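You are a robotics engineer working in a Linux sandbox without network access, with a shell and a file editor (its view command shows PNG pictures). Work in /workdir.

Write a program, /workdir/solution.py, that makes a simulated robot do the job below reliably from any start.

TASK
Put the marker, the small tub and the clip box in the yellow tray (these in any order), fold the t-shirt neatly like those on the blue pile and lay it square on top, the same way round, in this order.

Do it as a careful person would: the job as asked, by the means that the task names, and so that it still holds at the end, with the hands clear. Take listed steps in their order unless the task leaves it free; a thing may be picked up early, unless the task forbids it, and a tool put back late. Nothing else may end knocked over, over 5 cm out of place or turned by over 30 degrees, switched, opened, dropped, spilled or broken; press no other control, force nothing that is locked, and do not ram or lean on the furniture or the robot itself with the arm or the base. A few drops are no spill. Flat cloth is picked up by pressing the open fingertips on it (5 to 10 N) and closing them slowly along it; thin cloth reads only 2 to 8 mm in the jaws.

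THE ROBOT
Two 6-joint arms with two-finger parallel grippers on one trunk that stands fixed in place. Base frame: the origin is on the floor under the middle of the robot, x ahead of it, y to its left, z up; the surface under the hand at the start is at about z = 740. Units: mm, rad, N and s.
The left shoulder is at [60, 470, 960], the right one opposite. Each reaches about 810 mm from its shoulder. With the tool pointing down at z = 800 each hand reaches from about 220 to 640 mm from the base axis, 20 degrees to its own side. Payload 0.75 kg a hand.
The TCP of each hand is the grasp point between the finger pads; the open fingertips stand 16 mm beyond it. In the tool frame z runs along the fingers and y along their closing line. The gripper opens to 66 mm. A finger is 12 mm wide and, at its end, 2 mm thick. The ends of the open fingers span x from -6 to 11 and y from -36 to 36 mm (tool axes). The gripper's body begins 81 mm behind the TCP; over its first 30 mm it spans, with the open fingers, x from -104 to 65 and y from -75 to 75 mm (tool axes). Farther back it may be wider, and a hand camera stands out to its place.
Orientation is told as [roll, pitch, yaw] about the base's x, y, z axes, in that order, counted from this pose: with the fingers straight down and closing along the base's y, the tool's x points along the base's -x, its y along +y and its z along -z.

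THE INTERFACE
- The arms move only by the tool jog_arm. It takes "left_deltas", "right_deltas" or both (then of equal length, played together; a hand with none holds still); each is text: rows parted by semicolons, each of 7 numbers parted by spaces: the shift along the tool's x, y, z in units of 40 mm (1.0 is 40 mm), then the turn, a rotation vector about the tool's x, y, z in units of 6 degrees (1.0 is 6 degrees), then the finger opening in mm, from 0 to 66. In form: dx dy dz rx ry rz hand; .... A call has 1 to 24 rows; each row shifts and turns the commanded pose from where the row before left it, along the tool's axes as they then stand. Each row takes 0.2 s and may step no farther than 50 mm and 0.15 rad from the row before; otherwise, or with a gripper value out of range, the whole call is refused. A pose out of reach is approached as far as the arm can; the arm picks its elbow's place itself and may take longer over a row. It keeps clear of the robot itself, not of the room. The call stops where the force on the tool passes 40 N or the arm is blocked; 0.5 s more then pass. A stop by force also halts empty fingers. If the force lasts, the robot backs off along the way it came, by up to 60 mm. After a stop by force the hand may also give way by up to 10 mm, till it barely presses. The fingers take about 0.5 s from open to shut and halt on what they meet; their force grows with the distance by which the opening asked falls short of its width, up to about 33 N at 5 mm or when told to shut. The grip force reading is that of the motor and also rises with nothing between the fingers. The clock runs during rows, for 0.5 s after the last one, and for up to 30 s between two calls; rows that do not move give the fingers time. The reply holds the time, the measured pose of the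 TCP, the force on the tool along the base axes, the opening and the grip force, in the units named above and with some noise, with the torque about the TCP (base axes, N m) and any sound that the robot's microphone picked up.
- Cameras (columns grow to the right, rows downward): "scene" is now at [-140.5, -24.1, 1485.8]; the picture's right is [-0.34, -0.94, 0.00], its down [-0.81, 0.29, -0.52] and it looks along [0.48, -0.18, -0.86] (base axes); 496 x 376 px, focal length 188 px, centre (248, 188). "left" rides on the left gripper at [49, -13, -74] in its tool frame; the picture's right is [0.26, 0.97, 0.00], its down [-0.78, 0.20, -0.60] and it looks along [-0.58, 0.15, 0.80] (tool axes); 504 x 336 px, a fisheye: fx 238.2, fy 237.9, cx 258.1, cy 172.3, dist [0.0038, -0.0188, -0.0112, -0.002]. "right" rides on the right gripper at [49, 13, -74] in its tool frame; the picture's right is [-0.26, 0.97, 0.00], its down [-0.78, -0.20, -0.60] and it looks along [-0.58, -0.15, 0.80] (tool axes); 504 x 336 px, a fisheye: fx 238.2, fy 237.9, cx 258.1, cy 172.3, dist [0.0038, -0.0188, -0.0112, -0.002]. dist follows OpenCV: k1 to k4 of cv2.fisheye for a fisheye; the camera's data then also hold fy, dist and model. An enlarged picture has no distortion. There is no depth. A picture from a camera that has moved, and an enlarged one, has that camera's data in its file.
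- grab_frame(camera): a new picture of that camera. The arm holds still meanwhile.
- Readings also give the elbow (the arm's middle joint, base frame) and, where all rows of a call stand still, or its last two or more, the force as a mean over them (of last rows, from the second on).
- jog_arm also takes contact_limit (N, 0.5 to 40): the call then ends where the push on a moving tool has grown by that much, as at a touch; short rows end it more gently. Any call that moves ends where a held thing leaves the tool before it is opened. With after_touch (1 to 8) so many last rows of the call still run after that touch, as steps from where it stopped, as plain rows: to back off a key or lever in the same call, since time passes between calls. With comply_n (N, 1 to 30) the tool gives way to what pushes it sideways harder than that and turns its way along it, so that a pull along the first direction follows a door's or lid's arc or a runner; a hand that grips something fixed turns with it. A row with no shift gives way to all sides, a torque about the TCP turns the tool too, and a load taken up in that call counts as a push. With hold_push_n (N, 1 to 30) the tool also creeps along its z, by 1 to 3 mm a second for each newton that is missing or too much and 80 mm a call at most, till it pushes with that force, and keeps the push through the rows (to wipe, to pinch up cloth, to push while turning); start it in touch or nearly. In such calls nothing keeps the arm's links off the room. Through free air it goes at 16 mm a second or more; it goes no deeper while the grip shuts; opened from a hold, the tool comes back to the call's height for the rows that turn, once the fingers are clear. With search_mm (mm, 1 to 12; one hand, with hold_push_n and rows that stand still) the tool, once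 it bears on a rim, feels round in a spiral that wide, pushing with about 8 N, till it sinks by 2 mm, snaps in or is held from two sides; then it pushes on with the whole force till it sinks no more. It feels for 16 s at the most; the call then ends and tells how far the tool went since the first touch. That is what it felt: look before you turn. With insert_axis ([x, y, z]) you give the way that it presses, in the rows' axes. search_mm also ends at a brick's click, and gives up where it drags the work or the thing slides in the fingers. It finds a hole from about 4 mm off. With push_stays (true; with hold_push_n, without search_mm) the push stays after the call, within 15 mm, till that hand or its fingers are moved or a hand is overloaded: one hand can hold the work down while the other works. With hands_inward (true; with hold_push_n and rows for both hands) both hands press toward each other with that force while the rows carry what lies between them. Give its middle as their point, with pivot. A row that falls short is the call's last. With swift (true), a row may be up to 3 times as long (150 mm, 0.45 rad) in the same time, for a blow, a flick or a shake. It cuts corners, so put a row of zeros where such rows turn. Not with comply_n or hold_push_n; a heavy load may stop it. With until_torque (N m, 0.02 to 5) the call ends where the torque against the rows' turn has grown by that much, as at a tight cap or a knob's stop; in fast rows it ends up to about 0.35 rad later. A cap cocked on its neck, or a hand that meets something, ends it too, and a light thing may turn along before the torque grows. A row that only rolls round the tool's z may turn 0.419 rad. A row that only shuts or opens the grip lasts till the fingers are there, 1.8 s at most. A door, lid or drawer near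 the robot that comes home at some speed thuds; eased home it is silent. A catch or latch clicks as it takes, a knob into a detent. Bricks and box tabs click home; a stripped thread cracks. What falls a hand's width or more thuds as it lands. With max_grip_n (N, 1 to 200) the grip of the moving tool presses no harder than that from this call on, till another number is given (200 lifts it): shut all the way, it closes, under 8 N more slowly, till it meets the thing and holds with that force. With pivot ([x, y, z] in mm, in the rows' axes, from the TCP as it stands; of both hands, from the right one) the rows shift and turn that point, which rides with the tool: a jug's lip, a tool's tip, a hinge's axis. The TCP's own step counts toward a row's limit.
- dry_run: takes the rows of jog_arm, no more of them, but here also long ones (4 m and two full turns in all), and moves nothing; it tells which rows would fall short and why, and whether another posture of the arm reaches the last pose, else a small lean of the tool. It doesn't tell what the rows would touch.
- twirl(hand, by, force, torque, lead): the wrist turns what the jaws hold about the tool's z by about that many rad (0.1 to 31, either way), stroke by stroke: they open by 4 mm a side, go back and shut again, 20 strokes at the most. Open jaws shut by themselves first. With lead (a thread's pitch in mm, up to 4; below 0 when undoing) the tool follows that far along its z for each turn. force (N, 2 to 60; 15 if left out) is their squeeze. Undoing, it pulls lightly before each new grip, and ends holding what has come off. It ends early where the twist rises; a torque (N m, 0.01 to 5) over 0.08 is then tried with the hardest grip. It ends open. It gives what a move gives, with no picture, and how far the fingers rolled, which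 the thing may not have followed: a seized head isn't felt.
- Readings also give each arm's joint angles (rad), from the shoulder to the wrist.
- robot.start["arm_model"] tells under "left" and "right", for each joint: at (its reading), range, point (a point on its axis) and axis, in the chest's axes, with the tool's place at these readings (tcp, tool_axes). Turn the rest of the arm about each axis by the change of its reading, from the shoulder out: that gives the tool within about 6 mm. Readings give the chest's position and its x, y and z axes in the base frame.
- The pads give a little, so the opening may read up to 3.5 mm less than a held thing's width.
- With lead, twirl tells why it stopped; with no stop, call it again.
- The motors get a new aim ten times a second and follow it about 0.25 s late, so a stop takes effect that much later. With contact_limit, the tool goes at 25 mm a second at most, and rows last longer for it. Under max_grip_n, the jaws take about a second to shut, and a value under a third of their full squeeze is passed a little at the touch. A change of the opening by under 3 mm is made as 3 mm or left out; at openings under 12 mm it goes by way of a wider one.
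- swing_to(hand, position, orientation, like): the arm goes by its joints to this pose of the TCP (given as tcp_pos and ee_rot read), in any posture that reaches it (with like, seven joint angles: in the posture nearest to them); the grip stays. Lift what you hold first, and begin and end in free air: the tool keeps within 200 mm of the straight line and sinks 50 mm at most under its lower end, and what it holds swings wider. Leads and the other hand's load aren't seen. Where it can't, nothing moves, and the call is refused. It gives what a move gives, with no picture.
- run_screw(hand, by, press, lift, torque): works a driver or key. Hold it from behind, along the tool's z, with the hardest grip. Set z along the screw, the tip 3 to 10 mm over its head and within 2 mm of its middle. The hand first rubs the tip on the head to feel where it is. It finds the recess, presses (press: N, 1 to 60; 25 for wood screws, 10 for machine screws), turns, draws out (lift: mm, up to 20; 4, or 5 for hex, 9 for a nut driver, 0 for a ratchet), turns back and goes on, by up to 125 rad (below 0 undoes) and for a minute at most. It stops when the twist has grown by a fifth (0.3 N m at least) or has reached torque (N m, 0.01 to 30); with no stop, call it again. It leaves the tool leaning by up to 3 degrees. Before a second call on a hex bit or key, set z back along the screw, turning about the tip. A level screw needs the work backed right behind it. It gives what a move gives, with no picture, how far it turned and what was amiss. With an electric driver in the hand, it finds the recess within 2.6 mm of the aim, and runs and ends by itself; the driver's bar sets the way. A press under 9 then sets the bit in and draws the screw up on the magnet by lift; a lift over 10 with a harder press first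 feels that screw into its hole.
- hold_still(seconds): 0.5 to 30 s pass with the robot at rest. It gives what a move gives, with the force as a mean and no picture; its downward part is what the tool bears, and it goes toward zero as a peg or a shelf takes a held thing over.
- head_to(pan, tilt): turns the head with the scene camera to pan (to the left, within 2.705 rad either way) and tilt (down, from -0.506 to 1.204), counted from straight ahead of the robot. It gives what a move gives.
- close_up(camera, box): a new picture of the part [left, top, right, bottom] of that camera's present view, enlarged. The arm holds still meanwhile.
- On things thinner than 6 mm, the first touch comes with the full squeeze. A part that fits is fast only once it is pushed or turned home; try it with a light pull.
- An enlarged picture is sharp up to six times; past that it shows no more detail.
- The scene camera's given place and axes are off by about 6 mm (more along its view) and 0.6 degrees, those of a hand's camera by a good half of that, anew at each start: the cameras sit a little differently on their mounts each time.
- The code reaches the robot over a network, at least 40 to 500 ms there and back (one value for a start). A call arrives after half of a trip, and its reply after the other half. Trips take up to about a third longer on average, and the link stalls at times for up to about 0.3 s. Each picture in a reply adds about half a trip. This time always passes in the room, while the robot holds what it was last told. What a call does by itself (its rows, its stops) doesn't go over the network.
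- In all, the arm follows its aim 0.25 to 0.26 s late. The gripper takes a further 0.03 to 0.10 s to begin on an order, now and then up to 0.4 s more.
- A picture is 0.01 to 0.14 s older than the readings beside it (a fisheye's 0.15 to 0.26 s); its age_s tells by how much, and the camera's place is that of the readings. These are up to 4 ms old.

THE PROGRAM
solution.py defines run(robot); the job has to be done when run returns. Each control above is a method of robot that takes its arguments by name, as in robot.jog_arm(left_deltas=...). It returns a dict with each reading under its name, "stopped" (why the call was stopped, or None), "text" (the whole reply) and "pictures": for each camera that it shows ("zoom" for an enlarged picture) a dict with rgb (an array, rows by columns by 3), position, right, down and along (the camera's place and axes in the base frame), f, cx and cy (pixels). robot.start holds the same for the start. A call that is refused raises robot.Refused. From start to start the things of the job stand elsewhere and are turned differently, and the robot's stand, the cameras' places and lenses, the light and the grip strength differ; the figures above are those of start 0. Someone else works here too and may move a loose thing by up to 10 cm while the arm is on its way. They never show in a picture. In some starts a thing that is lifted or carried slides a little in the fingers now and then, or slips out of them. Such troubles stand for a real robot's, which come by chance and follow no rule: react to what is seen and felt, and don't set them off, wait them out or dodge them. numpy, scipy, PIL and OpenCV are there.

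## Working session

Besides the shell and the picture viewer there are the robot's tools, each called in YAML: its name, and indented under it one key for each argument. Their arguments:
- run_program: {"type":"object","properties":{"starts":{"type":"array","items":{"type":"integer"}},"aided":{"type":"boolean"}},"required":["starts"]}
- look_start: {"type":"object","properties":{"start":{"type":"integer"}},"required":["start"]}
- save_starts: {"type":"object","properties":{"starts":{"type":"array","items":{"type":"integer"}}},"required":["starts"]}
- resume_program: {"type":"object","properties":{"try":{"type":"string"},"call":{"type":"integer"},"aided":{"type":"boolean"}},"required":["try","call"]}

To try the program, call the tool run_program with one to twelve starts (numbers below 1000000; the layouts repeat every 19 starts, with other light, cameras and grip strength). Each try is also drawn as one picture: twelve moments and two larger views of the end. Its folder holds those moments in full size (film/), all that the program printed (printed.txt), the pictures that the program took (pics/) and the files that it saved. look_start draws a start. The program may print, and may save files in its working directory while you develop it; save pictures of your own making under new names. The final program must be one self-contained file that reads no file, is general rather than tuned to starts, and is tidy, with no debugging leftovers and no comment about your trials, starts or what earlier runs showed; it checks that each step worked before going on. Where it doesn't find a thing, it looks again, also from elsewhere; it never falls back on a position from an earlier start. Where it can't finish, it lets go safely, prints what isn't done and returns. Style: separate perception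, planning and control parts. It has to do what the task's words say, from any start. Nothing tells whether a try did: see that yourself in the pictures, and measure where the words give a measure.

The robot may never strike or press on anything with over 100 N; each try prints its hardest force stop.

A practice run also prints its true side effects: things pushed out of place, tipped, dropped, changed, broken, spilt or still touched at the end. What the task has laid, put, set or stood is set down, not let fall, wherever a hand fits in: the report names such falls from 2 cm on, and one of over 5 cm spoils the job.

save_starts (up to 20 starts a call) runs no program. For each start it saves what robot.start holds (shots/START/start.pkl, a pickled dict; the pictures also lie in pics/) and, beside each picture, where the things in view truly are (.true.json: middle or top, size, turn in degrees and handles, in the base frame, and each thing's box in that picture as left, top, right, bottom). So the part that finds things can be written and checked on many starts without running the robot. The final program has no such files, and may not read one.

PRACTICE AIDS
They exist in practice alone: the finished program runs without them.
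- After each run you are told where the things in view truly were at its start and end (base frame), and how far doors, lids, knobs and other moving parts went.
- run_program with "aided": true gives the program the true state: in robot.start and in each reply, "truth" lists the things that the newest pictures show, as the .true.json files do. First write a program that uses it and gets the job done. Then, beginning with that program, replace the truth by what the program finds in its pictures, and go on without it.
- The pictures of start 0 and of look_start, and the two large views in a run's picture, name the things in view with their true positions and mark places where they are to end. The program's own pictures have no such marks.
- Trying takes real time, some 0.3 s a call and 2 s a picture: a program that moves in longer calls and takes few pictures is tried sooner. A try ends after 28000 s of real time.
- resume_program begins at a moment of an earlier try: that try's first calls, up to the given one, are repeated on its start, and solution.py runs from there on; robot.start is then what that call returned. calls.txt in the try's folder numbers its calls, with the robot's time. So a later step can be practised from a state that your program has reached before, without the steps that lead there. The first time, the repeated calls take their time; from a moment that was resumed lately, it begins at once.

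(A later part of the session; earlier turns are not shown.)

run_program:
  starts: [167,168,169,170,171,172,173,174,175,176,177,178]

```text
start 167: the program ran to its end; ended at 359 s after 297 calls; force stops 0; side effects: none; picture: runs/051_start167/film.png
truly, at the start (base frame, mm): marker middle [667.0, 120.0, 750.0], turned -59.0 degrees; yellow tray top [363.0, 238.0, 744.0], turned -92.0 degrees; small tub middle [506.0, 234.0, 763.0], turned -64.0 degrees; clip box middle [488.0, 55.0, 754.0], turned -92.0 degrees; work t-shirt middle [543.0, -171.0, 757.0], its own corners (two of the hem, then the upper outer ends) [[769.0, -450.0, 742.0], [291.0, -436.0, 742.0], [457.0, 14.0, 743.0], [637.0, -1.0, 741.0]], the middle of its top edge [566.0, -48.0, 776.0], 49% lying open; yellow tray middle [363.0, 238.0, 755.0], turned -92.0 degrees
truly, at the end (base frame, mm): marker middle [389.0, 238.0, 754.0], turned -95.0 degrees; yellow tray top [355.0, 237.0, 744.0], turned -91.0 degrees; small tub middle [326.0, 287.0, 767.0], turned -68.0 degrees; clip box middle [327.0, 190.0, 758.0], turned -92.0 degrees; work t-shirt middle [558.0, -734.0, 788.0], its own corners (two of the hem, then the upper outer ends) [[684.0, -724.0, 784.0], [655.0, -820.0, 782.0], [622.0, -717.0, 780.0], [619.0, -799.0, 791.0]], the middle of its top edge [745.0, -786.0, 784.0], 32% lying open; yellow tray middle [355.0, 237.0, 755.0], turned -91.0 degrees; folded blue t-shirt middle [583.0, -738.0, 769.0], turned -107.0 degrees; folded blue t-shirt middle [598.0, -736.0, 749.0], turned -109.0 degrees

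start 168: the program ran to its end; ended at 355 s after 297 calls; force stops 0; side effects: none; picture: runs/051_start168/film.png
truly, at the start (base frame, mm): marker middle [680.0, 152.0, 750.0], turned -58.0 degrees; yellow tray top [363.0, 206.0, 744.0], turned -96.0 degrees; small tub middle [499.0, 218.0, 763.0], turned -67.0 degrees; clip box middle [495.0, 97.0, 754.0], turned -104.0 degrees; work t-shirt middle [543.0, -171.0, 757.0], its own corners (two of the hem, then the upper outer ends) [[769.0, -450.0, 742.0], [291.0, -436.0, 742.0], [457.0, 14.0, 743.0], [637.0, -1.0, 741.0]], the middle of its top edge [566.0, -48.0, 776.0], 49% lying open; yellow tray middle [363.0, 206.0, 755.0], turned -96.0 degrees
truly, at the end (base frame, mm): marker middle [405.0, 205.0, 754.0], turned -95.0 degrees; yellow tray top [367.0, 207.0, 744.0], turned -94.0 degrees; small tub middle [346.0, 256.0, 767.0], turned -66.0 degrees; clip box middle [340.0, 165.0, 758.0], turned -93.0 degrees; work t-shirt middle [558.0, -745.0, 789.0], its own corners (two of the hem, then the upper outer ends) [[656.0, -660.0, 784.0], [658.0, -743.0, 789.0], [611.0, -697.0, 780.0], [635.0, -770.0, 798.0]], the middle of its top edge [747.0, -685.0, 781.0], 32% lying open; yellow tray middle [367.0, 207.0, 755.0], turned -94.0 degrees; folded blue t-shirt middle [574.0, -737.0, 769.0], turned -75.0 degrees; folded blue t-shirt middle [587.0, -732.0, 749.0], turned -77.0 degrees

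start 169: the program ran to its end; ended at 473 s after 299 calls; force stops 0; side effects: none; picture: runs/051_start169/film.png
truly, at the start (base frame, mm): marker middle [600.0, 191.0, 750.0], turned -98.0 degrees; yellow tray top [360.0, 190.0, 744.0], turned -93.0 degrees; small tub middle [500.0, 204.0, 763.0], turned -85.0 degrees; clip box middle [504.0, 103.0, 754.0], turned -138.0 degrees; work t-shirt middle [543.0, -171.0, 757.0], its own corners (two of the hem, then the upper outer ends) [[769.0, -449.0, 742.0], [292.0, -436.0, 742.0], [457.0, 14.0, 743.0], [637.0, 0.0, 741.0]], the middle of its top edge [566.0, -48.0, 776.0], 49% lying open; yellow tray middle [360.0, 190.0, 755.0], turned -93.0 degrees
truly, at the end (base frame, mm): marker middle [402.0, 186.0, 754.0], turned -93.0 degrees; yellow tray top [359.0, 189.0, 744.0], turned -93.0 degrees; small tub middle [339.0, 243.0, 767.0], turned -92.0 degrees; clip box middle [335.0, 145.0, 758.0], turned -94.0 degrees; work t-shirt middle [485.0, -702.0, 788.0], its own corners (two of the hem, then the upper outer ends) [[599.0, -639.0, 783.0], [621.0, -745.0, 783.0], [546.0, -659.0, 780.0], [559.0, -740.0, 784.0]], the middle of its top edge [676.0, -677.0, 781.0], 32% lying open; folded blue t-shirt middle [498.0, -695.0, 769.0], turned -84.0 degrees; folded blue t-shirt middle [513.0, -687.0, 749.0], turned -86.0 degrees; yellow tray middle [359.0, 189.0, 755.0], turned -93.0 degrees

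start 170: the program ran to its end; ended at 440 s after 327 calls; force stops 0; side effects: none; picture: runs/051_start170/film.png
truly, at the start (base frame, mm): marker middle [638.0, 176.0, 750.0], turned -93.0 degrees; yellow tray top [364.0, 160.0, 744.0], turned -82.0 degrees; small tub middle [515.0, 228.0, 763.0], turned -81.0 degrees; clip box middle [498.0, 129.0, 754.0], turned -105.0 degrees; work t-shirt middle [543.0, -171.0, 757.0], its own corners (two of the hem, then the upper outer ends) [[769.0, -450.0, 742.0], [291.0, -436.0, 742.0], [457.0, 14.0, 743.0], [637.0, -1.0, 741.0]], the middle of its top edge [566.0, -48.0, 776.0], 49% lying open; yellow tray middle [364.0, 160.0, 755.0], turned -82.0 degrees
truly, at the end (base frame, mm): marker middle [398.0, 169.0, 754.0], turned -82.0 degrees; yellow tray top [364.0, 160.0, 744.0], turned -83.0 degrees; small tub middle [331.0, 209.0, 767.0], turned -98.0 degrees; clip box middle [349.0, 109.0, 758.0], turned -84.0 degrees; work t-shirt middle [559.0, -730.0, 790.0], its own corners (two of the hem, then the upper outer ends) [[679.0, -662.0, 781.0], [681.0, -745.0, 782.0], [622.0, -682.0, 780.0], [610.0, -773.0, 794.0]], the middle of its top edge [745.0, -700.0, 781.0], 30% lying open

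start 171: the program ran to its end; ended at 336 s after 287 calls; force stops 0; side effects: none; picture: runs/051_start171/film.png
truly, at the start (base frame, mm): marker middle [644.0, 165.0, 750.0], turned -50.0 degrees; yellow tray top [347.0, 167.0, 744.0], turned -89.0 degrees; small tub middle [491.0, 228.0, 763.0], turned -79.0 degrees; clip box middle [515.0, 84.0, 754.0], turned -105.0 degrees; work t-shirt middle [543.0, -171.0, 757.0], its own corners (two of the hem, then the upper outer ends) [[769.0, -449.0, 742.0], [292.0, -436.0, 742.0], [457.0, 14.0, 743.0], [637.0, 0.0, 741.0]], the middle of its top edge [566.0, -48.0, 776.0], 49% lying open; yellow tray middle [347.0, 167.0, 755.0], turned -89.0 degrees
truly, at the end (base frame, mm): marker middle [394.0, 179.0, 754.0], turned -90.0 degrees; yellow tray top [352.0, 170.0, 744.0], turned -88.0 degrees; small tub middle [325.0, 224.0, 767.0], turned -93.0 degrees; clip box middle [333.0, 126.0, 758.0], turned -88.0 degrees; work t-shirt middle [498.0, -751.0, 789.0], its own corners (two of the hem, then the upper outer ends) [[630.0, -682.0, 784.0], [601.0, -765.0, 790.0], [562.0, -705.0, 780.0], [572.0, -797.0, 789.0]], the middle of its top edge [689.0, -757.0, 781.0], 31% lying open; yellow tray middle [352.0, 170.0, 755.0], turned -88.0 degrees; folded blue t-shirt middle [511.0, -745.0, 769.0], turned -92.0 degrees; folded blue t-shirt middle [528.0, -748.0, 749.0], turned -94.0 degrees

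start 172: the program ran to its end; ended at 468 s after 306 calls; force stops 1, the hardest at 40 N; side effects: none; picture: runs/051_start172/film.png
truly, at the start (base frame, mm): marker middle [595.0, 174.0, 750.0], turned -111.0 degrees; yellow tray top [355.0, 155.0, 744.0], turned -85.0 degrees; small tub middle [504.0, 221.0, 763.0], turned -73.0 degrees; clip box middle [508.0, 70.0, 754.0], turned -90.0 degrees; work t-shirt middle [543.0, -171.0, 757.0], its own corners (two of the hem, then the upper outer ends) [[769.0, -450.0, 742.0], [291.0, -436.0, 742.0], [457.0, 14.0, 743.0], [637.0, -1.0, 741.0]], the middle of its top edge [566.0, -48.0, 776.0], 49% lying open; yellow tray middle [355.0, 155.0, 755.0], turned -85.0 degrees
truly, at the end (base frame, mm): marker middle [395.0, 159.0, 754.0], turned -85.0 degrees; yellow tray top [354.0, 155.0, 744.0], turned -85.0 degrees; small tub middle [326.0, 179.0, 767.0], turned -88.0 degrees; clip box middle [338.0, 110.0, 758.0], turned -84.0 degrees; work t-shirt middle [561.0, -748.0, 789.0], its own corners (two of the hem, then the upper outer ends) [[683.0, -674.0, 781.0], [686.0, -754.0, 786.0], [608.0, -691.0, 780.0], [638.0, -784.0, 789.0]], the middle of its top edge [749.0, -717.0, 781.0], 30% lying open; yellow tray middle [354.0, 155.0, 755.0], turned -85.0 degrees; folded blue t-shirt middle [569.0, -745.0, 769.0], turned -82.0 degrees; folded blue t-shirt middle [583.0, -733.0, 749.0], turned -84.0 degrees

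start 173: the program ran to its end; ended at 259 s after 243 calls; force stops 1, the hardest at 40 N; side effects: none; picture: runs/051_start173/film.png
truly, at the start (base frame, mm): marker middle [660.0, 170.0, 750.0], turned -77.0 degrees; yellow tray top [356.0, 161.0, 744.0], turned -94.0 degrees; small tub middle [513.0, 242.0, 763.0], turned -73.0 degrees; clip box middle [518.0, 136.0, 754.0], turned -93.0 degrees; work t-shirt middle [543.0, -171.0, 757.0], its own corners (two of the hem, then the upper outer ends) [[769.0, -450.0, 742.0], [291.0, -436.0, 742.0], [457.0, 14.0, 743.0], [637.0, -1.0, 741.0]], the middle of its top edge [566.0, -48.0, 776.0], 49% lying open; yellow tray middle [356.0, 161.0, 755.0], turned -94.0 degrees
truly, at the end (base frame, mm): marker middle [768.0, 506.0, 754.0], turned -2.0 degrees; small tub middle [714.0, 441.0, 767.0], turned -1.0 degrees; clip box middle [817.0, 445.0, 758.0], turned 1.0 degrees; work t-shirt middle [529.0, 191.0, 764.0], its own corners (two of the hem, then the upper outer ends) [[219.0, 155.0, 745.0], [548.0, 127.0, 742.0], [498.0, 367.0, 741.0], [472.0, 195.0, 741.0]], the middle of its top edge [679.0, 270.0, 742.0], 23% lying open; folded blue t-shirt middle [550.0, -740.0, 769.0], turned -91.0 degrees; folded blue t-shirt middle [567.0, -739.0, 749.0], turned -94.0 degrees
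Not done: the t-shirt is not folded neatly on the pile (the t-shirt is not in both hands).
Not done: the filled tray is not where it stood (the t-shirt lies in its way).

start 174: the program ran to its end; ended at 356 s after 299 calls; force stops 0; side effects: none; picture: runs/051_start174/film.png
truly, at the start (base frame, mm): marker middle [569.0, 117.0, 750.0], turned -92.0 degrees; yellow tray top [346.0, 233.0, 744.0], turned -90.0 degrees; small tub middle [494.0, 239.0, 763.0], turned -80.0 degrees; clip box middle [497.0, 126.0, 754.0], turned -131.0 degrees; work t-shirt middle [543.0, -171.0, 757.0], its own corners (two of the hem, then the upper outer ends) [[769.0, -450.0, 742.0], [291.0, -436.0, 742.0], [457.0, 14.0, 743.0], [637.0, -1.0, 741.0]], the middle of its top edge [566.0, -48.0, 776.0], 49% lying open; yellow tray middle [346.0, 233.0, 755.0], turned -90.0 degrees
truly, at the end (base frame, mm): marker middle [383.0, 226.0, 754.0], turned -92.0 degrees; yellow tray top [342.0, 233.0, 744.0], turned -90.0 degrees; small tub middle [314.0, 287.0, 767.0], turned -87.0 degrees; clip box middle [318.0, 190.0, 758.0], turned -89.0 degrees; work t-shirt middle [579.0, -728.0, 788.0], its own corners (two of the hem, then the upper outer ends) [[691.0, -623.0, 785.0], [680.0, -728.0, 785.0], [627.0, -673.0, 780.0], [666.0, -754.0, 789.0]], the middle of its top edge [773.0, -681.0, 781.0], 32% lying open; yellow tray middle [342.0, 233.0, 755.0], turned -90.0 degrees; folded blue t-shirt middle [595.0, -719.0, 769.0], turned -77.0 degrees; folded blue t-shirt middle [608.0, -709.0, 749.0], turned -80.0 degrees

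start 175: the program ran to its end; ended at 401 s after 300 calls; force stops 0; side effects: none; picture: runs/051_start175/film.png
truly, at the start (base frame, mm): marker middle [609.0, 145.0, 750.0], turned -73.0 degrees; yellow tray top [362.0, 210.0, 744.0], turned -90.0 degrees; small tub middle [505.0, 238.0, 763.0], turned -73.0 degrees; clip box middle [497.0, 127.0, 754.0], turned -101.0 degrees; work t-shirt middle [543.0, -171.0, 757.0], its own corners (two of the hem, then the upper outer ends) [[769.0, -450.0, 742.0], [291.0, -436.0, 742.0], [457.0, 14.0, 743.0], [637.0, -1.0, 741.0]], the middle of its top edge [566.0, -48.0, 776.0], 49% lying open; yellow tray middle [362.0, 210.0, 755.0], turned -90.0 degrees
truly, at the end (base frame, mm): marker middle [402.0, 204.0, 754.0], turned -92.0 degrees; yellow tray top [363.0, 209.0, 744.0], turned -90.0 degrees; small tub middle [334.0, 262.0, 767.0], turned -82.0 degrees; clip box middle [338.0, 161.0, 758.0], turned -89.0 degrees; work t-shirt middle [545.0, -742.0, 789.0], its own corners (two of the hem, then the upper outer ends) [[650.0, -670.0, 785.0], [659.0, -753.0, 790.0], [603.0, -696.0, 780.0], [623.0, -774.0, 790.0]], the middle of its top edge [732.0, -697.0, 781.0], 31% lying open; yellow tray middle [363.0, 209.0, 755.0], turned -90.0 degrees; folded blue t-shirt middle [562.0, -729.0, 769.0], turned -80.0 degrees; folded blue t-shirt middle [576.0, -721.0, 749.0], turned -82.0 degrees

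start 176: the program ran to its end; ended at 358 s after 297 calls; force stops 0; side effects: none; picture: runs/051_start176/film.png
truly, at the start (base frame, mm): marker middle [654.0, 100.0, 750.0], turned -79.0 degrees; yellow tray top [372.0, 147.0, 744.0], turned -89.0 degrees; small tub middle [512.0, 208.0, 763.0], turned -58.0 degrees; clip box middle [518.0, 118.0, 754.0], turned -90.0 degrees; work t-shirt middle [543.0, -171.0, 757.0], its own corners (two of the hem, then the upper outer ends) [[769.0, -450.0, 742.0], [291.0, -436.0, 742.0], [457.0, 14.0, 743.0], [637.0, -1.0, 741.0]], the middle of its top edge [566.0, -48.0, 776.0], 49% lying open; yellow tray middle [372.0, 147.0, 755.0], turned -89.0 degrees
truly, at the end (base frame, mm): marker middle [411.0, 152.0, 754.0], turned -89.0 degrees; yellow tray top [373.0, 147.0, 744.0], turned -88.0 degrees; small tub middle [345.0, 195.0, 767.0], turned -71.0 degrees; clip box middle [351.0, 101.0, 758.0], turned -87.0 degrees; work t-shirt middle [552.0, -710.0, 788.0], its own corners (two of the hem, then the upper outer ends) [[680.0, -667.0, 781.0], [684.0, -785.0, 781.0], [623.0, -680.0, 780.0], [616.0, -759.0, 785.0]], the middle of its top edge [742.0, -720.0, 781.0], 31% lying open; folded blue t-shirt middle [559.0, -709.0, 769.0], turned -97.0 degrees; folded blue t-shirt middle [574.0, -715.0, 749.0], turned -99.0 degrees; yellow tray middle [373.0, 147.0, 755.0], turned -88.0 degrees

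start 177: the program ran to its end; ended at 445 s after 306 calls; force stops 0; side effects: none; picture: runs/051_start177/film.png
truly, at the start (base frame, mm): marker middle [624.0, 192.0, 750.0], turned -71.0 degrees; yellow tray top [365.0, 190.0, 744.0], turned -90.0 degrees; small tub middle [505.0, 253.0, 763.0], turned -78.0 degrees; clip box middle [510.0, 139.0, 754.0], turned -102.0 degrees; work t-shirt middle [543.0, -171.0, 757.0], its own corners (two of the hem, then the upper outer ends) [[769.0, -450.0, 742.0], [291.0, -436.0, 742.0], [457.0, 14.0, 743.0], [637.0, -1.0, 741.0]], the middle of its top edge [566.0, -48.0, 776.0], 49% lying open; yellow tray middle [365.0, 190.0, 755.0], turned -90.0 degrees
truly, at the end (base frame, mm): marker middle [409.0, 191.0, 754.0], turned -91.0 degrees; yellow tray top [366.0, 188.0, 744.0], turned -90.0 degrees; small tub middle [341.0, 243.0, 767.0], turned -92.0 degrees; clip box middle [343.0, 138.0, 758.0], turned -90.0 degrees; work t-shirt middle [587.0, -765.0, 789.0], its own corners (two of the hem, then the upper outer ends) [[695.0, -673.0, 781.0], [735.0, -781.0, 781.0], [642.0, -711.0, 780.0], [656.0, -792.0, 789.0]], the middle of its top edge [765.0, -705.0, 781.0], 31% lying open; yellow tray middle [366.0, 188.0, 755.0], turned -90.0 degrees; folded blue t-shirt middle [594.0, -755.0, 769.0], turned -75.0 degrees

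start 178: the program ran to its end; ended at 429 s after 297 calls; force stops 0; side effects: none; picture: runs/051_start178/film.png
truly, at the start (base frame, mm): marker middle [575.0, 169.0, 750.0], turned -88.0 degrees; yellow tray top [344.0, 221.0, 744.0], turned -91.0 degrees; small tub middle [502.0, 232.0, 763.0], turned -48.0 degrees; clip box middle [497.0, 105.0, 754.0], turned -74.0 degrees; work t-shirt middle [543.0, -171.0, 757.0], its own corners (two of the hem, then the upper outer ends) [[769.0, -450.0, 742.0], [291.0, -436.0, 742.0], [457.0, 14.0, 743.0], [637.0, -1.0, 741.0]], the middle of its top edge [566.0, -48.0, 776.0], 49% lying open; yellow tray middle [344.0, 221.0, 755.0], turned -91.0 degrees
truly, at the end (base frame, mm): marker middle [377.0, 220.0, 754.0], turned -91.0 degrees; yellow tray top [341.0, 222.0, 744.0], turned -91.0 degrees; small tub middle [315.0, 273.0, 767.0], turned -57.0 degrees; clip box middle [318.0, 173.0, 758.0], turned -91.0 degrees; work t-shirt middle [533.0, -757.0, 788.0], its own corners (two of the hem, then the upper outer ends) [[657.0, -703.0, 782.0], [676.0, -821.0, 781.0], [606.0, -723.0, 780.0], [594.0, -801.0, 784.0]], the middle of its top edge [721.0, -757.0, 781.0], 32% lying open; yellow tray middle [341.0, 222.0, 755.0], turned -91.0 degrees; folded blue t-shirt middle [541.0, -756.0, 769.0], turned -95.0 degrees; folded blue t-shirt middle [557.0, -762.0, 749.0], turned -97.0 degrees
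```

```bash
cd /workdir; python3 tmp/cl.py 051 167,168,169,170,171,172,174,175,176,177,178; cat runs/051_start173/printed.txt
```

```text
167 left 137 152 right -141 -155 far [22, 32, 25, 34, 28, 26, 17, 22, 32] near [374, 372, 372, 374, 376, 377, 377, 377, 379] print [([-10.0, -15.0], np.float64(-2.6))]
168 left 136 147 right -142 -150 far [16, 23, 16, 19, 21, 18, 12, 12, 15] near [370, 370, 373, 376, 378, 380, 381, 381, 371] print [([7.0, -28.0], np.float64(0.1))]
169 left 137 152 right -145 -155 far [31, 21, 16, 18, 21, 19, 12, 17, 27] near [372, 376, 378, 381, 382, 384, 384, 384, 373] print [([-12.0, -19.0], np.float64(-3.4))]
170 left 133 146 right -139 -145 far [29, 25, 19, 23, 25, 21, 14, 16, 15] near [370, 374, 377, 379, 380, 382, 383, 382, 372] print [([16.0, -26.0], np.float64(4.5))]
171 left 134 142 right -145 -148 far [35, 21, 7, 19, 26, 23, 15, 17, 18] near [368, 373, 376, 379, 380, 382, 383, 383, 373] print [([-9.0, -28.0], np.float64(-2.2))]
172 left 139 151 right -141 -145 far [16, 8, 11, 12, 14, 13, 10, 12, 18] near [373, 377, 379, 382, 384, 385, 386, 385, 376] print [([-9.0, -25.0], np.float64(-2.3))]
174 left 141 149 right -148 -151 far [24, 11, 7, 8, 11, 11, 5, 5, 8] near [373, 377, 381, 384, 386, 388, 388, 389, 379] print [([3.0, -22.0], np.float64(0.6))]
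175 left 135 142 right -146 -158 far [15, 21, 13, 20, 21, 19, 11, 14, 24] near [377, 379, 379, 382, 384, 386, 387, 387, 377] print [([-8.0, -19.0], np.float64(-1.1))]
176 left 143 153 right -143 -151 far [34, 23, 14, 14, 14, 12, 8, 16, 18] near [369, 374, 377, 380, 383, 383, 385, 385, 375] print [([-5.0, -26.0], np.float64(-2.5))]
177 left 138 144 right -151 -156 far [32, 25, 15, 20, 21, 17, 10, 17, 23] near [371, 375, 378, 381, 383, 384, 384, 384, 374] print [([0.0, -23.0], np.float64(1.7))]
178 left 141 150 right -147 -154 far [27, 19, 12, 16, 17, 12, 10, 15, 19] near [367, 370, 375, 378, 381, 382, 383, 384, 375] print [([-9.0, -24.0], np.float64(-1.5))]
Not done: the t-shirt is not folded neatly on the pile (the t-shirt is not in both hands).
Not done: the filled tray is not where it stood (the t-shirt lies in its way).
```

View /workdir/tmp/b.png

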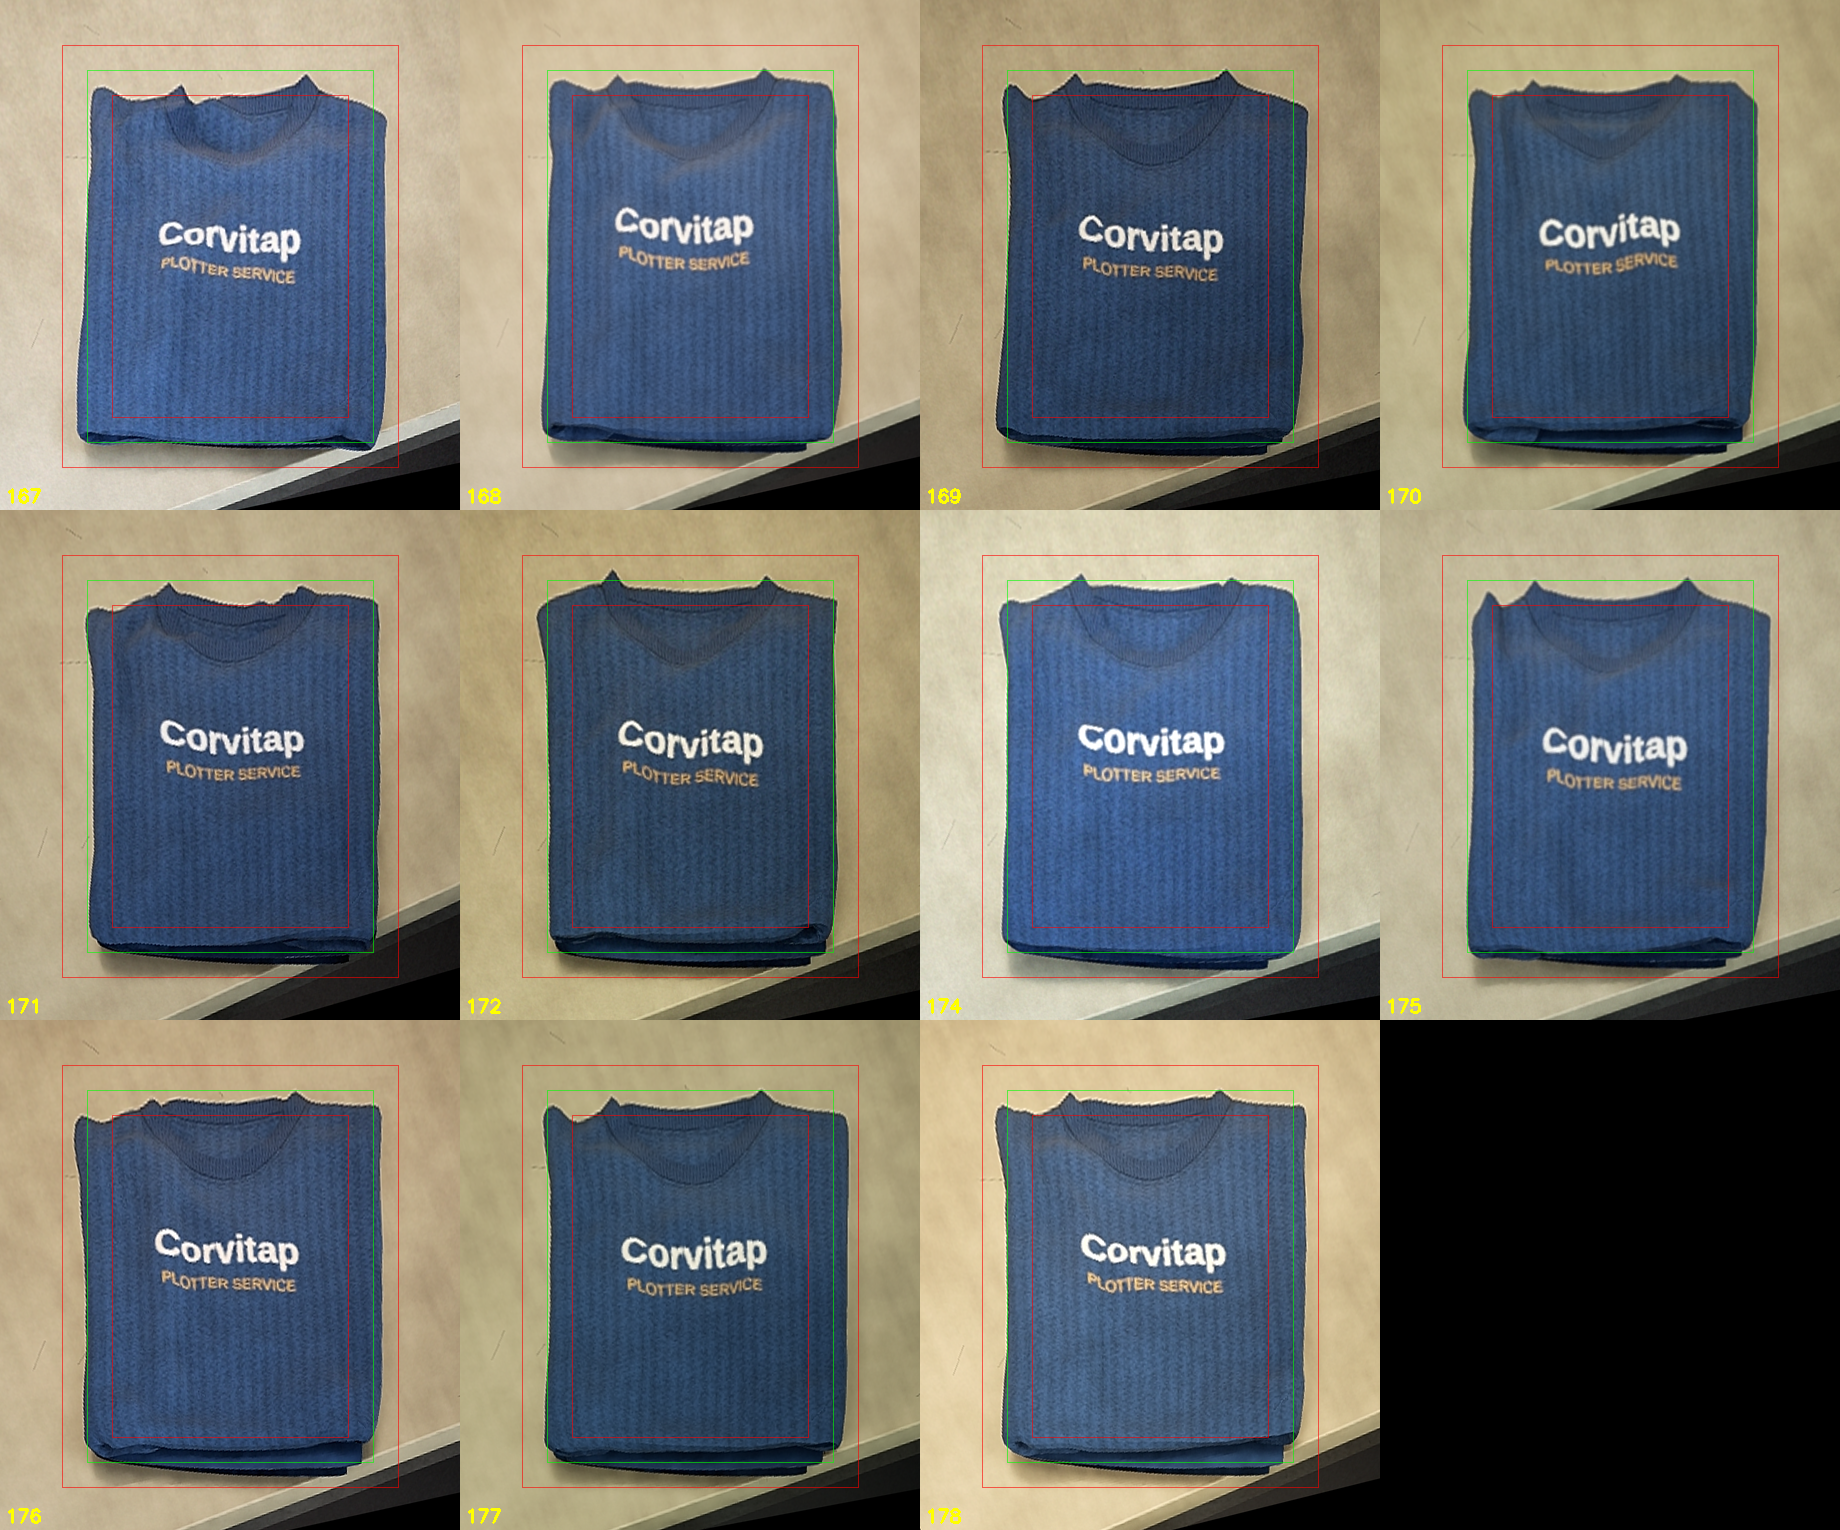

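View /workdir/runs/051_start173/film.png

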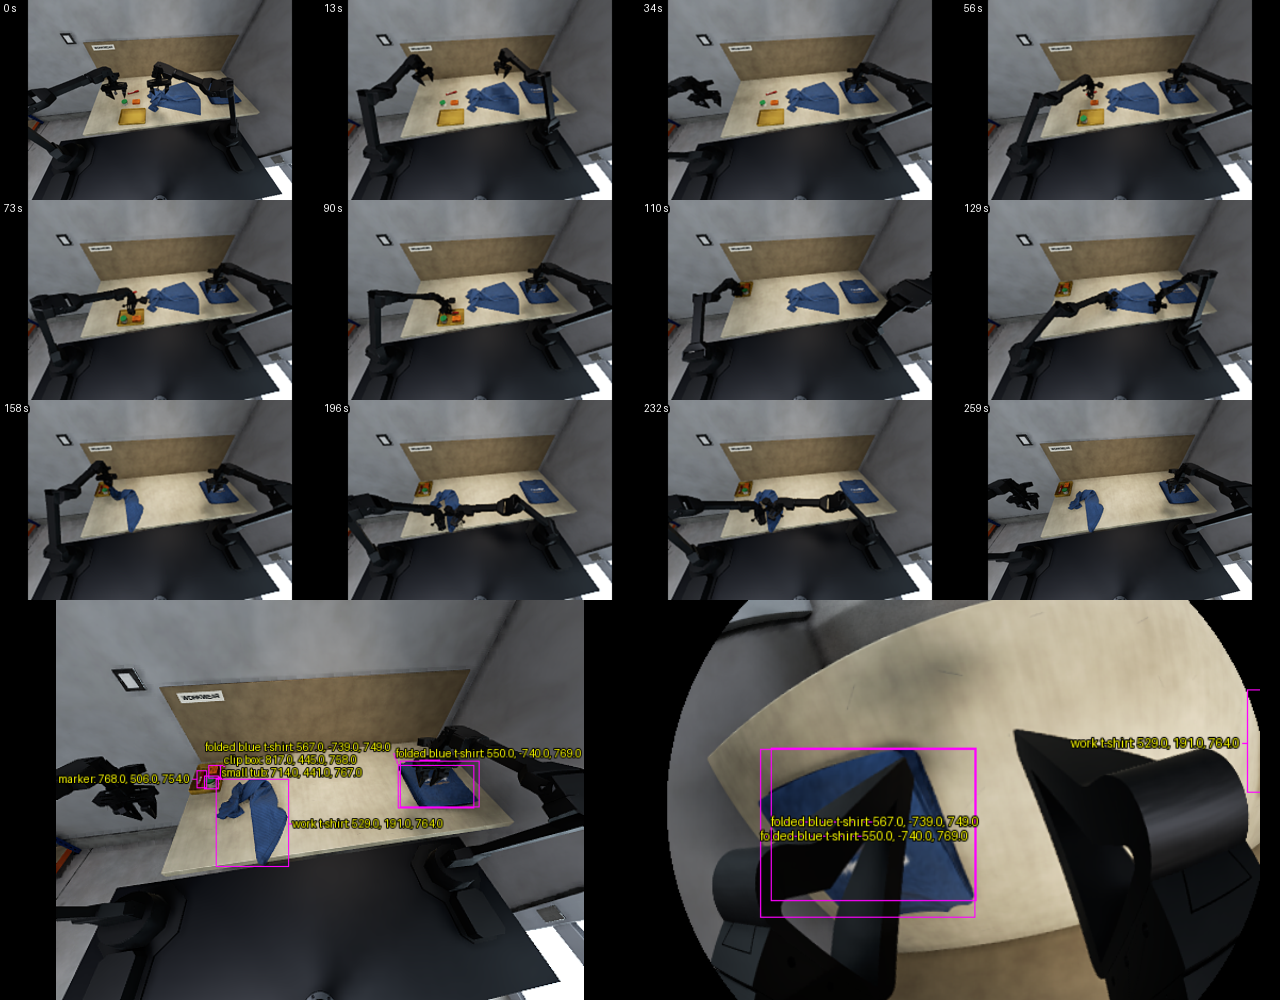

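```bash
cd /workdir; d=runs/051_start173; awk '$2>108 && $2<262' $d/calls.txt | awk '{printf "%s:%s:%s  ",$1,$2,$4} END{print ""}'; ls $d/pics/*.png | tr '\n' ' ' | sed 's#runs/051_start173/pics/##g'; ls $d/film; echo; awk '$2>108 && $2<175' runs/051_start171/calls.txt | awk '{printf "%s:%s:%s  ",$1,$2,$4} END{print ""}'; sed -n 1,70p p/c2_shirt.py
```

```text
110:109.7:jog_arm  111:110.5:jog_arm  112:112.5:jog_arm  113:114.0:jog_arm  114:115.6:jog_arm  115:115.7:close_up  116:115.9:close_up  117:116.1:close_up  118:116.2:close_up  119:118.6:jog_arm  120:119.7:jog_arm  121:120.5:jog_arm  122:121.2:jog_arm  123:122.4:jog_arm  124:123.6:jog_arm  125:129.4:jog_arm  126:130.8:jog_arm  127:131.6:swing_to  128:132.4:swing_to  129:135.2:jog_arm  130:140.4:jog_arm  131:142.5:jog_arm  132:146.0:jog_arm  133:147.2:jog_arm  134:148.6:jog_arm  135:150.2:jog_arm  136:155.7:jog_arm  137:157.6:jog_arm  138:158.4:jog_arm  139:160.0:jog_arm  140:161.2:jog_arm  141:162.4:jog_arm  142:163.7:jog_arm  143:163.8:close_up  144:163.9:close_up  145:166.5:jog_arm  146:167.3:swing_to  147:168.2:swing_to  148:168.9:jog_arm  149:169.7:swing_to  150:170.5:swing_to  151:171.4:jog_arm  152:172.2:swing_to  153:173.0:swing_to  154:174.0:jog_arm  155:174.8:jog_arm  156:175.6:jog_arm  157:176.4:swing_to  158:177.2:swing_to  159:178.4:jog_arm  160:179.6:jog_arm  161:180.8:jog_arm  162:182.0:jog_arm  163:183.4:jog_arm  164:184.6:jog_arm  165:185.3:swing_to  166:186.2:swing_to  167:187.0:jog_arm  168:187.8:swing_to  169:188.6:swing_to  170:189.4:jog_arm  171:190.6:jog_arm  172:191.8:jog_arm  173:193.0:jog_arm  174:194.4:jog_arm  175:196.1:jog_arm  176:197.3:jog_arm  177:198.2:swing_to  178:199.0:swing_to  179:199.8:jog_arm  180:200.6:swing_to  181:201.4:swing_to  182:202.2:jog_arm  183:203.0:swing_to  184:203.8:swing_to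  185:205.0:jog_arm  186:206.2:jog_arm  187:207.3:jog_arm  188:208.7:jog_arm  189:210.1:jog_arm  190:210.9:swing_to  191:211.8:swing_to  192:213.0:jog_arm  193:214.6:jog_arm  194:215.8:jog_arm  195:217.0:jog_arm  196:218.9:jog_arm  197:219.0:close_up  198:219.1:close_up  199:222.0:jog_arm  200:223.0:jog_arm  201:224.0:jog_arm  202:225.0:jog_arm  203:225.9:swing_to  204:227.1:jog_arm  205:228.3:jog_arm  206:229.4:jog_arm  207:230.3:jog_arm  208:231.7:jog_arm  209:232.9:jog_arm  210:233.7:swing_to  211:234.5:jog_arm  212:235.3:swing_to  213:236.1:jog_arm  214:236.9:jog_arm  215:238.3:jog_arm  216:239.7:jog_arm  217:240.9:jog_arm  218:242.0:jog_arm  219:242.9:jog_arm  220:243.7:swing_to  221:244.5:jog_arm  222:246.2:jog_arm  223:247.7:jog_arm  224:248.5:swing_to  225:249.3:swing_to  226:250.5:jog_arm  227:251.7:jog_arm  228:252.9:jog_arm  229:253.7:jog_arm  230:255.6:jog_arm  231:257.0:jog_arm  232:257.1:close_up  233:257.4:close_up  234:257.6:close_up  235:259.1:jog_arm  
000_left.png 000_right.png 000_scene.png 005_scene.png 006_zoom.png 007_zoom.png 008_zoom.png 009_zoom.png 012_left.png 013_right.png 017_left.png 018_right.png 021_left.png 022_right.png 026_left.png 027_right.png 030_left.png 031_right.png 035_left.png 036_right.png 039_left.png 040_right.png 043_zoom.png 047_left.png 051_left.png 057_zoom.png 065_zoom.png 070_left.png 078_zoom.png 088_zoom.png 093_left.png 100_zoom.png 109_zoom.png 113_zoom.png 114_zoom.png 115_zoom.png 116_zoom.png 117_zoom.png 118_zoom.png 123_left.png 134_zoom.png 135_zoom.png 136_zoom.png 137_zoom.png 167_zoom.png 168_zoom.png 227_zoom.png 228_zoom.png 272_zoom.png 273_zoom.png 275_zoom.png 00_0s.png
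01_13s.png
02_34s.png
03_56s.png
04_73s.png
05_90s.png
06_110s.png
07_129s.png
08_158s.png
09_196s.png
10_232s.png
11_259s.png

115:109.7:jog_arm  116:110.7:jog_arm  117:111.5:jog_arm  118:112.3:jog_arm  119:113.3:jog_arm  120:114.5:jog_arm  121:117.0:jog_arm  122:118.5:jog_arm  123:119.3:swing_to  124:120.1:swing_to  125:122.9:jog_arm  126:128.1:jog_arm  127:132.0:jog_arm  128:133.2:jog_arm  129:135.0:jog_arm  130:135.0:close_up  131:135.1:close_up  132:136.9:jog_arm  133:137.0:close_up  134:137.1:close_up  135:139.5:jog_arm  136:140.5:jog_arm  137:141.2:jog_arm  138:142.2:jog_arm  139:143.4:jog_arm  140:146.0:jog_arm  141:147.3:jog_arm  142:148.2:swing_to  143:149.0:swing_to  144:154.5:jog_arm  145:156.6:jog_arm  146:157.6:jog_arm  147:162.9:jog_arm  148:163.9:jog_arm  149:165.1:jog_arm  150:166.7:jog_arm  151:168.6:jog_arm  152:168.6:close_up  153:168.7:close_up  154:170.4:jog_arm  155:170.5:close_up  156:172.2:jog_arm  157:173.4:jog_arm  158:174.2:jog_arm  


# ---------------------------------------------------------------- planning: the shirt and the pile
#
# The shirt is shaken out by a sleeve and a corner of its hem.  Lifted by a line across its middle and drawn over
# the table's edge, it comes to lie with its lower half underneath.  Lifted once more, by a line along one side,
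# it is laid on the pile to and fro, which puts both sides and sleeves underneath.  Both hands are needed for
# that, so the pile is drawn between them and pushed back afterwards.

HEAP_TIPS = {LEFT: dict(direction=134, opening=48, margin=11), RIGHT: dict(direction=188, opening=56, margin=11)}
SMOOTHING_LINES, SMOOTH = (-152.0, 138.0), 18.0
CROSS_HOLDS = {LEFT: vec(-172, 381), RIGHT: vec(198, 369)}
SIDE_LINES = {LEFT: 143.0, RIGHT: 131.0}
HEM_MARGIN, FOLD_MARGIN = 20.0, 17.0
PILE_BETWEEN, PILE_GYRATION = Frame((438, -188), -21), 128.0
LIFT, DRAWING_HEIGHT = 55.0, 326.0
PATS = ((-100, 160), (-95, 90), (90, 160), (70, 60), (70, -50))


def carrying(holds, *legs, stretch=1.0):
    """For each leg, the way points of the hands that hold a ridge of cloth.  A leg is a list of stations: the place
    of the middle between the holds, the cloth's turn so far, the height, and how much higher the left hand is."""
    middle = np.mean([hold.xy for hold in holds.values()], 0)
    stations, ends = [vec(*middle, 0, LIFT, 0)], [0]
    for leg in legs:
        for xy, *rest in leg:
            way = vec(*xy, *rest, 0)[:5] - stations[-1]
            count = int(np.ceil((norm(way[[0, 1, 3]]) + 2.5 * abs(way[2])) / 60))
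            stations += list(stations[-1] + np.outer(np.arange(1, count + 1) / count, way))
        ends.append(len(stations) - 1)
    paths = {}
    for hand, hold in holds.items():
        offset = vec(*(hold.xy - middle), 0)
        tips = [at((x, y), height + SIDE[hand] * rise / 2) + spin(vec(0, 0, turn)) @ offset * stretch
                for x, y, turn, height, rise in stations[1:]]
        paths[hand] = steady_path(hand, hold, unit(offset), tips, [station[2] for station in stations[1:]])
    return [{hand: path[start:end] for hand, path in paths.items()} for start, end in zip(ends, ends[1:])]


def plan_shaking_holds(cloth):
    """The two tips of the heap."""
    tips = {hand: cloth.outermost_hold(**tip) for hand, tip in HEAP_TIPS.items()}
    return {hand: level_hold(hand, [xy], yaw - 180, HEAP_TIPS[hand]['opening']) for hand, (xy, yaw) in tips.items()}


def plan_shaking(holds):
    """Lifts the shirt clear of the table, lowers it behind the table's front edge and draws it over that."""
    def spread(*stations):
        return {hand: [(at((x, y + SIDE[hand] * 258), height), 0, UPRIGHT) for x, y, height in stations]
                for hand in HANDS}

    lift = spread((480, -80, 680))
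    lift[LEFT].insert(0, (at(holds[LEFT].xy + (10, 45), 210), holds[LEFT].yaw))
    lift[RIGHT].insert(0, (at(holds[RIGHT].xy + (15, 0), 210), 0))
    lower = spread((300, 70, 560), (205, 70, 540), (215, 70, 260), (300, 70, 100))
    draw = {LEFT: [(at((712, 326), 100), 0), (at((727, 326), 35), 0)],
            RIGHT: [(at((662, -187), 70), 0), (at((686, -187), 20), 0)]}
    return lift, lower, draw


def open_hold(hand, shirt, u, v, opening):
    """A hold on the open shirt, moved toward its middle until it is within reach and well clear of the table's edge."""
    places = shirt.place([(u - np.copysign(inward, u), v) for inward in range(0, 120, 4)])
    return level_hold(hand, places[places[:, 0] > TABLE_FRONT + 32], shirt.angle - 90, opening, most_turn=15)


def plan_smoothing(shirt, hem, u):
    """Along the line at u, the left hand keeps the shoulder in place while the right one draws the hem out."""
    starts = {LEFT: open_hold(LEFT, shirt, u, 114, 50), RIGHT: open_hold(RIGHT, shirt, u, hem(u) - 55, 50)}
    return starts, {**starts, RIGHT: starts[RIGHT].shifted((SHIRT_LENGTH - hem(u)) * shirt.axes[1])}
```

```bash
cd /workdir; cp solution.py old/sol051.py; cp shots/166/start.pkl /tmp/x.pkl; echo
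```

```text
(no output)
```

save_starts:
  starts: [173]

```text
shots/173: start.pkl, pics/000_scene.true.json, pics/000_right.true.json, pics/000_left.true.json
```

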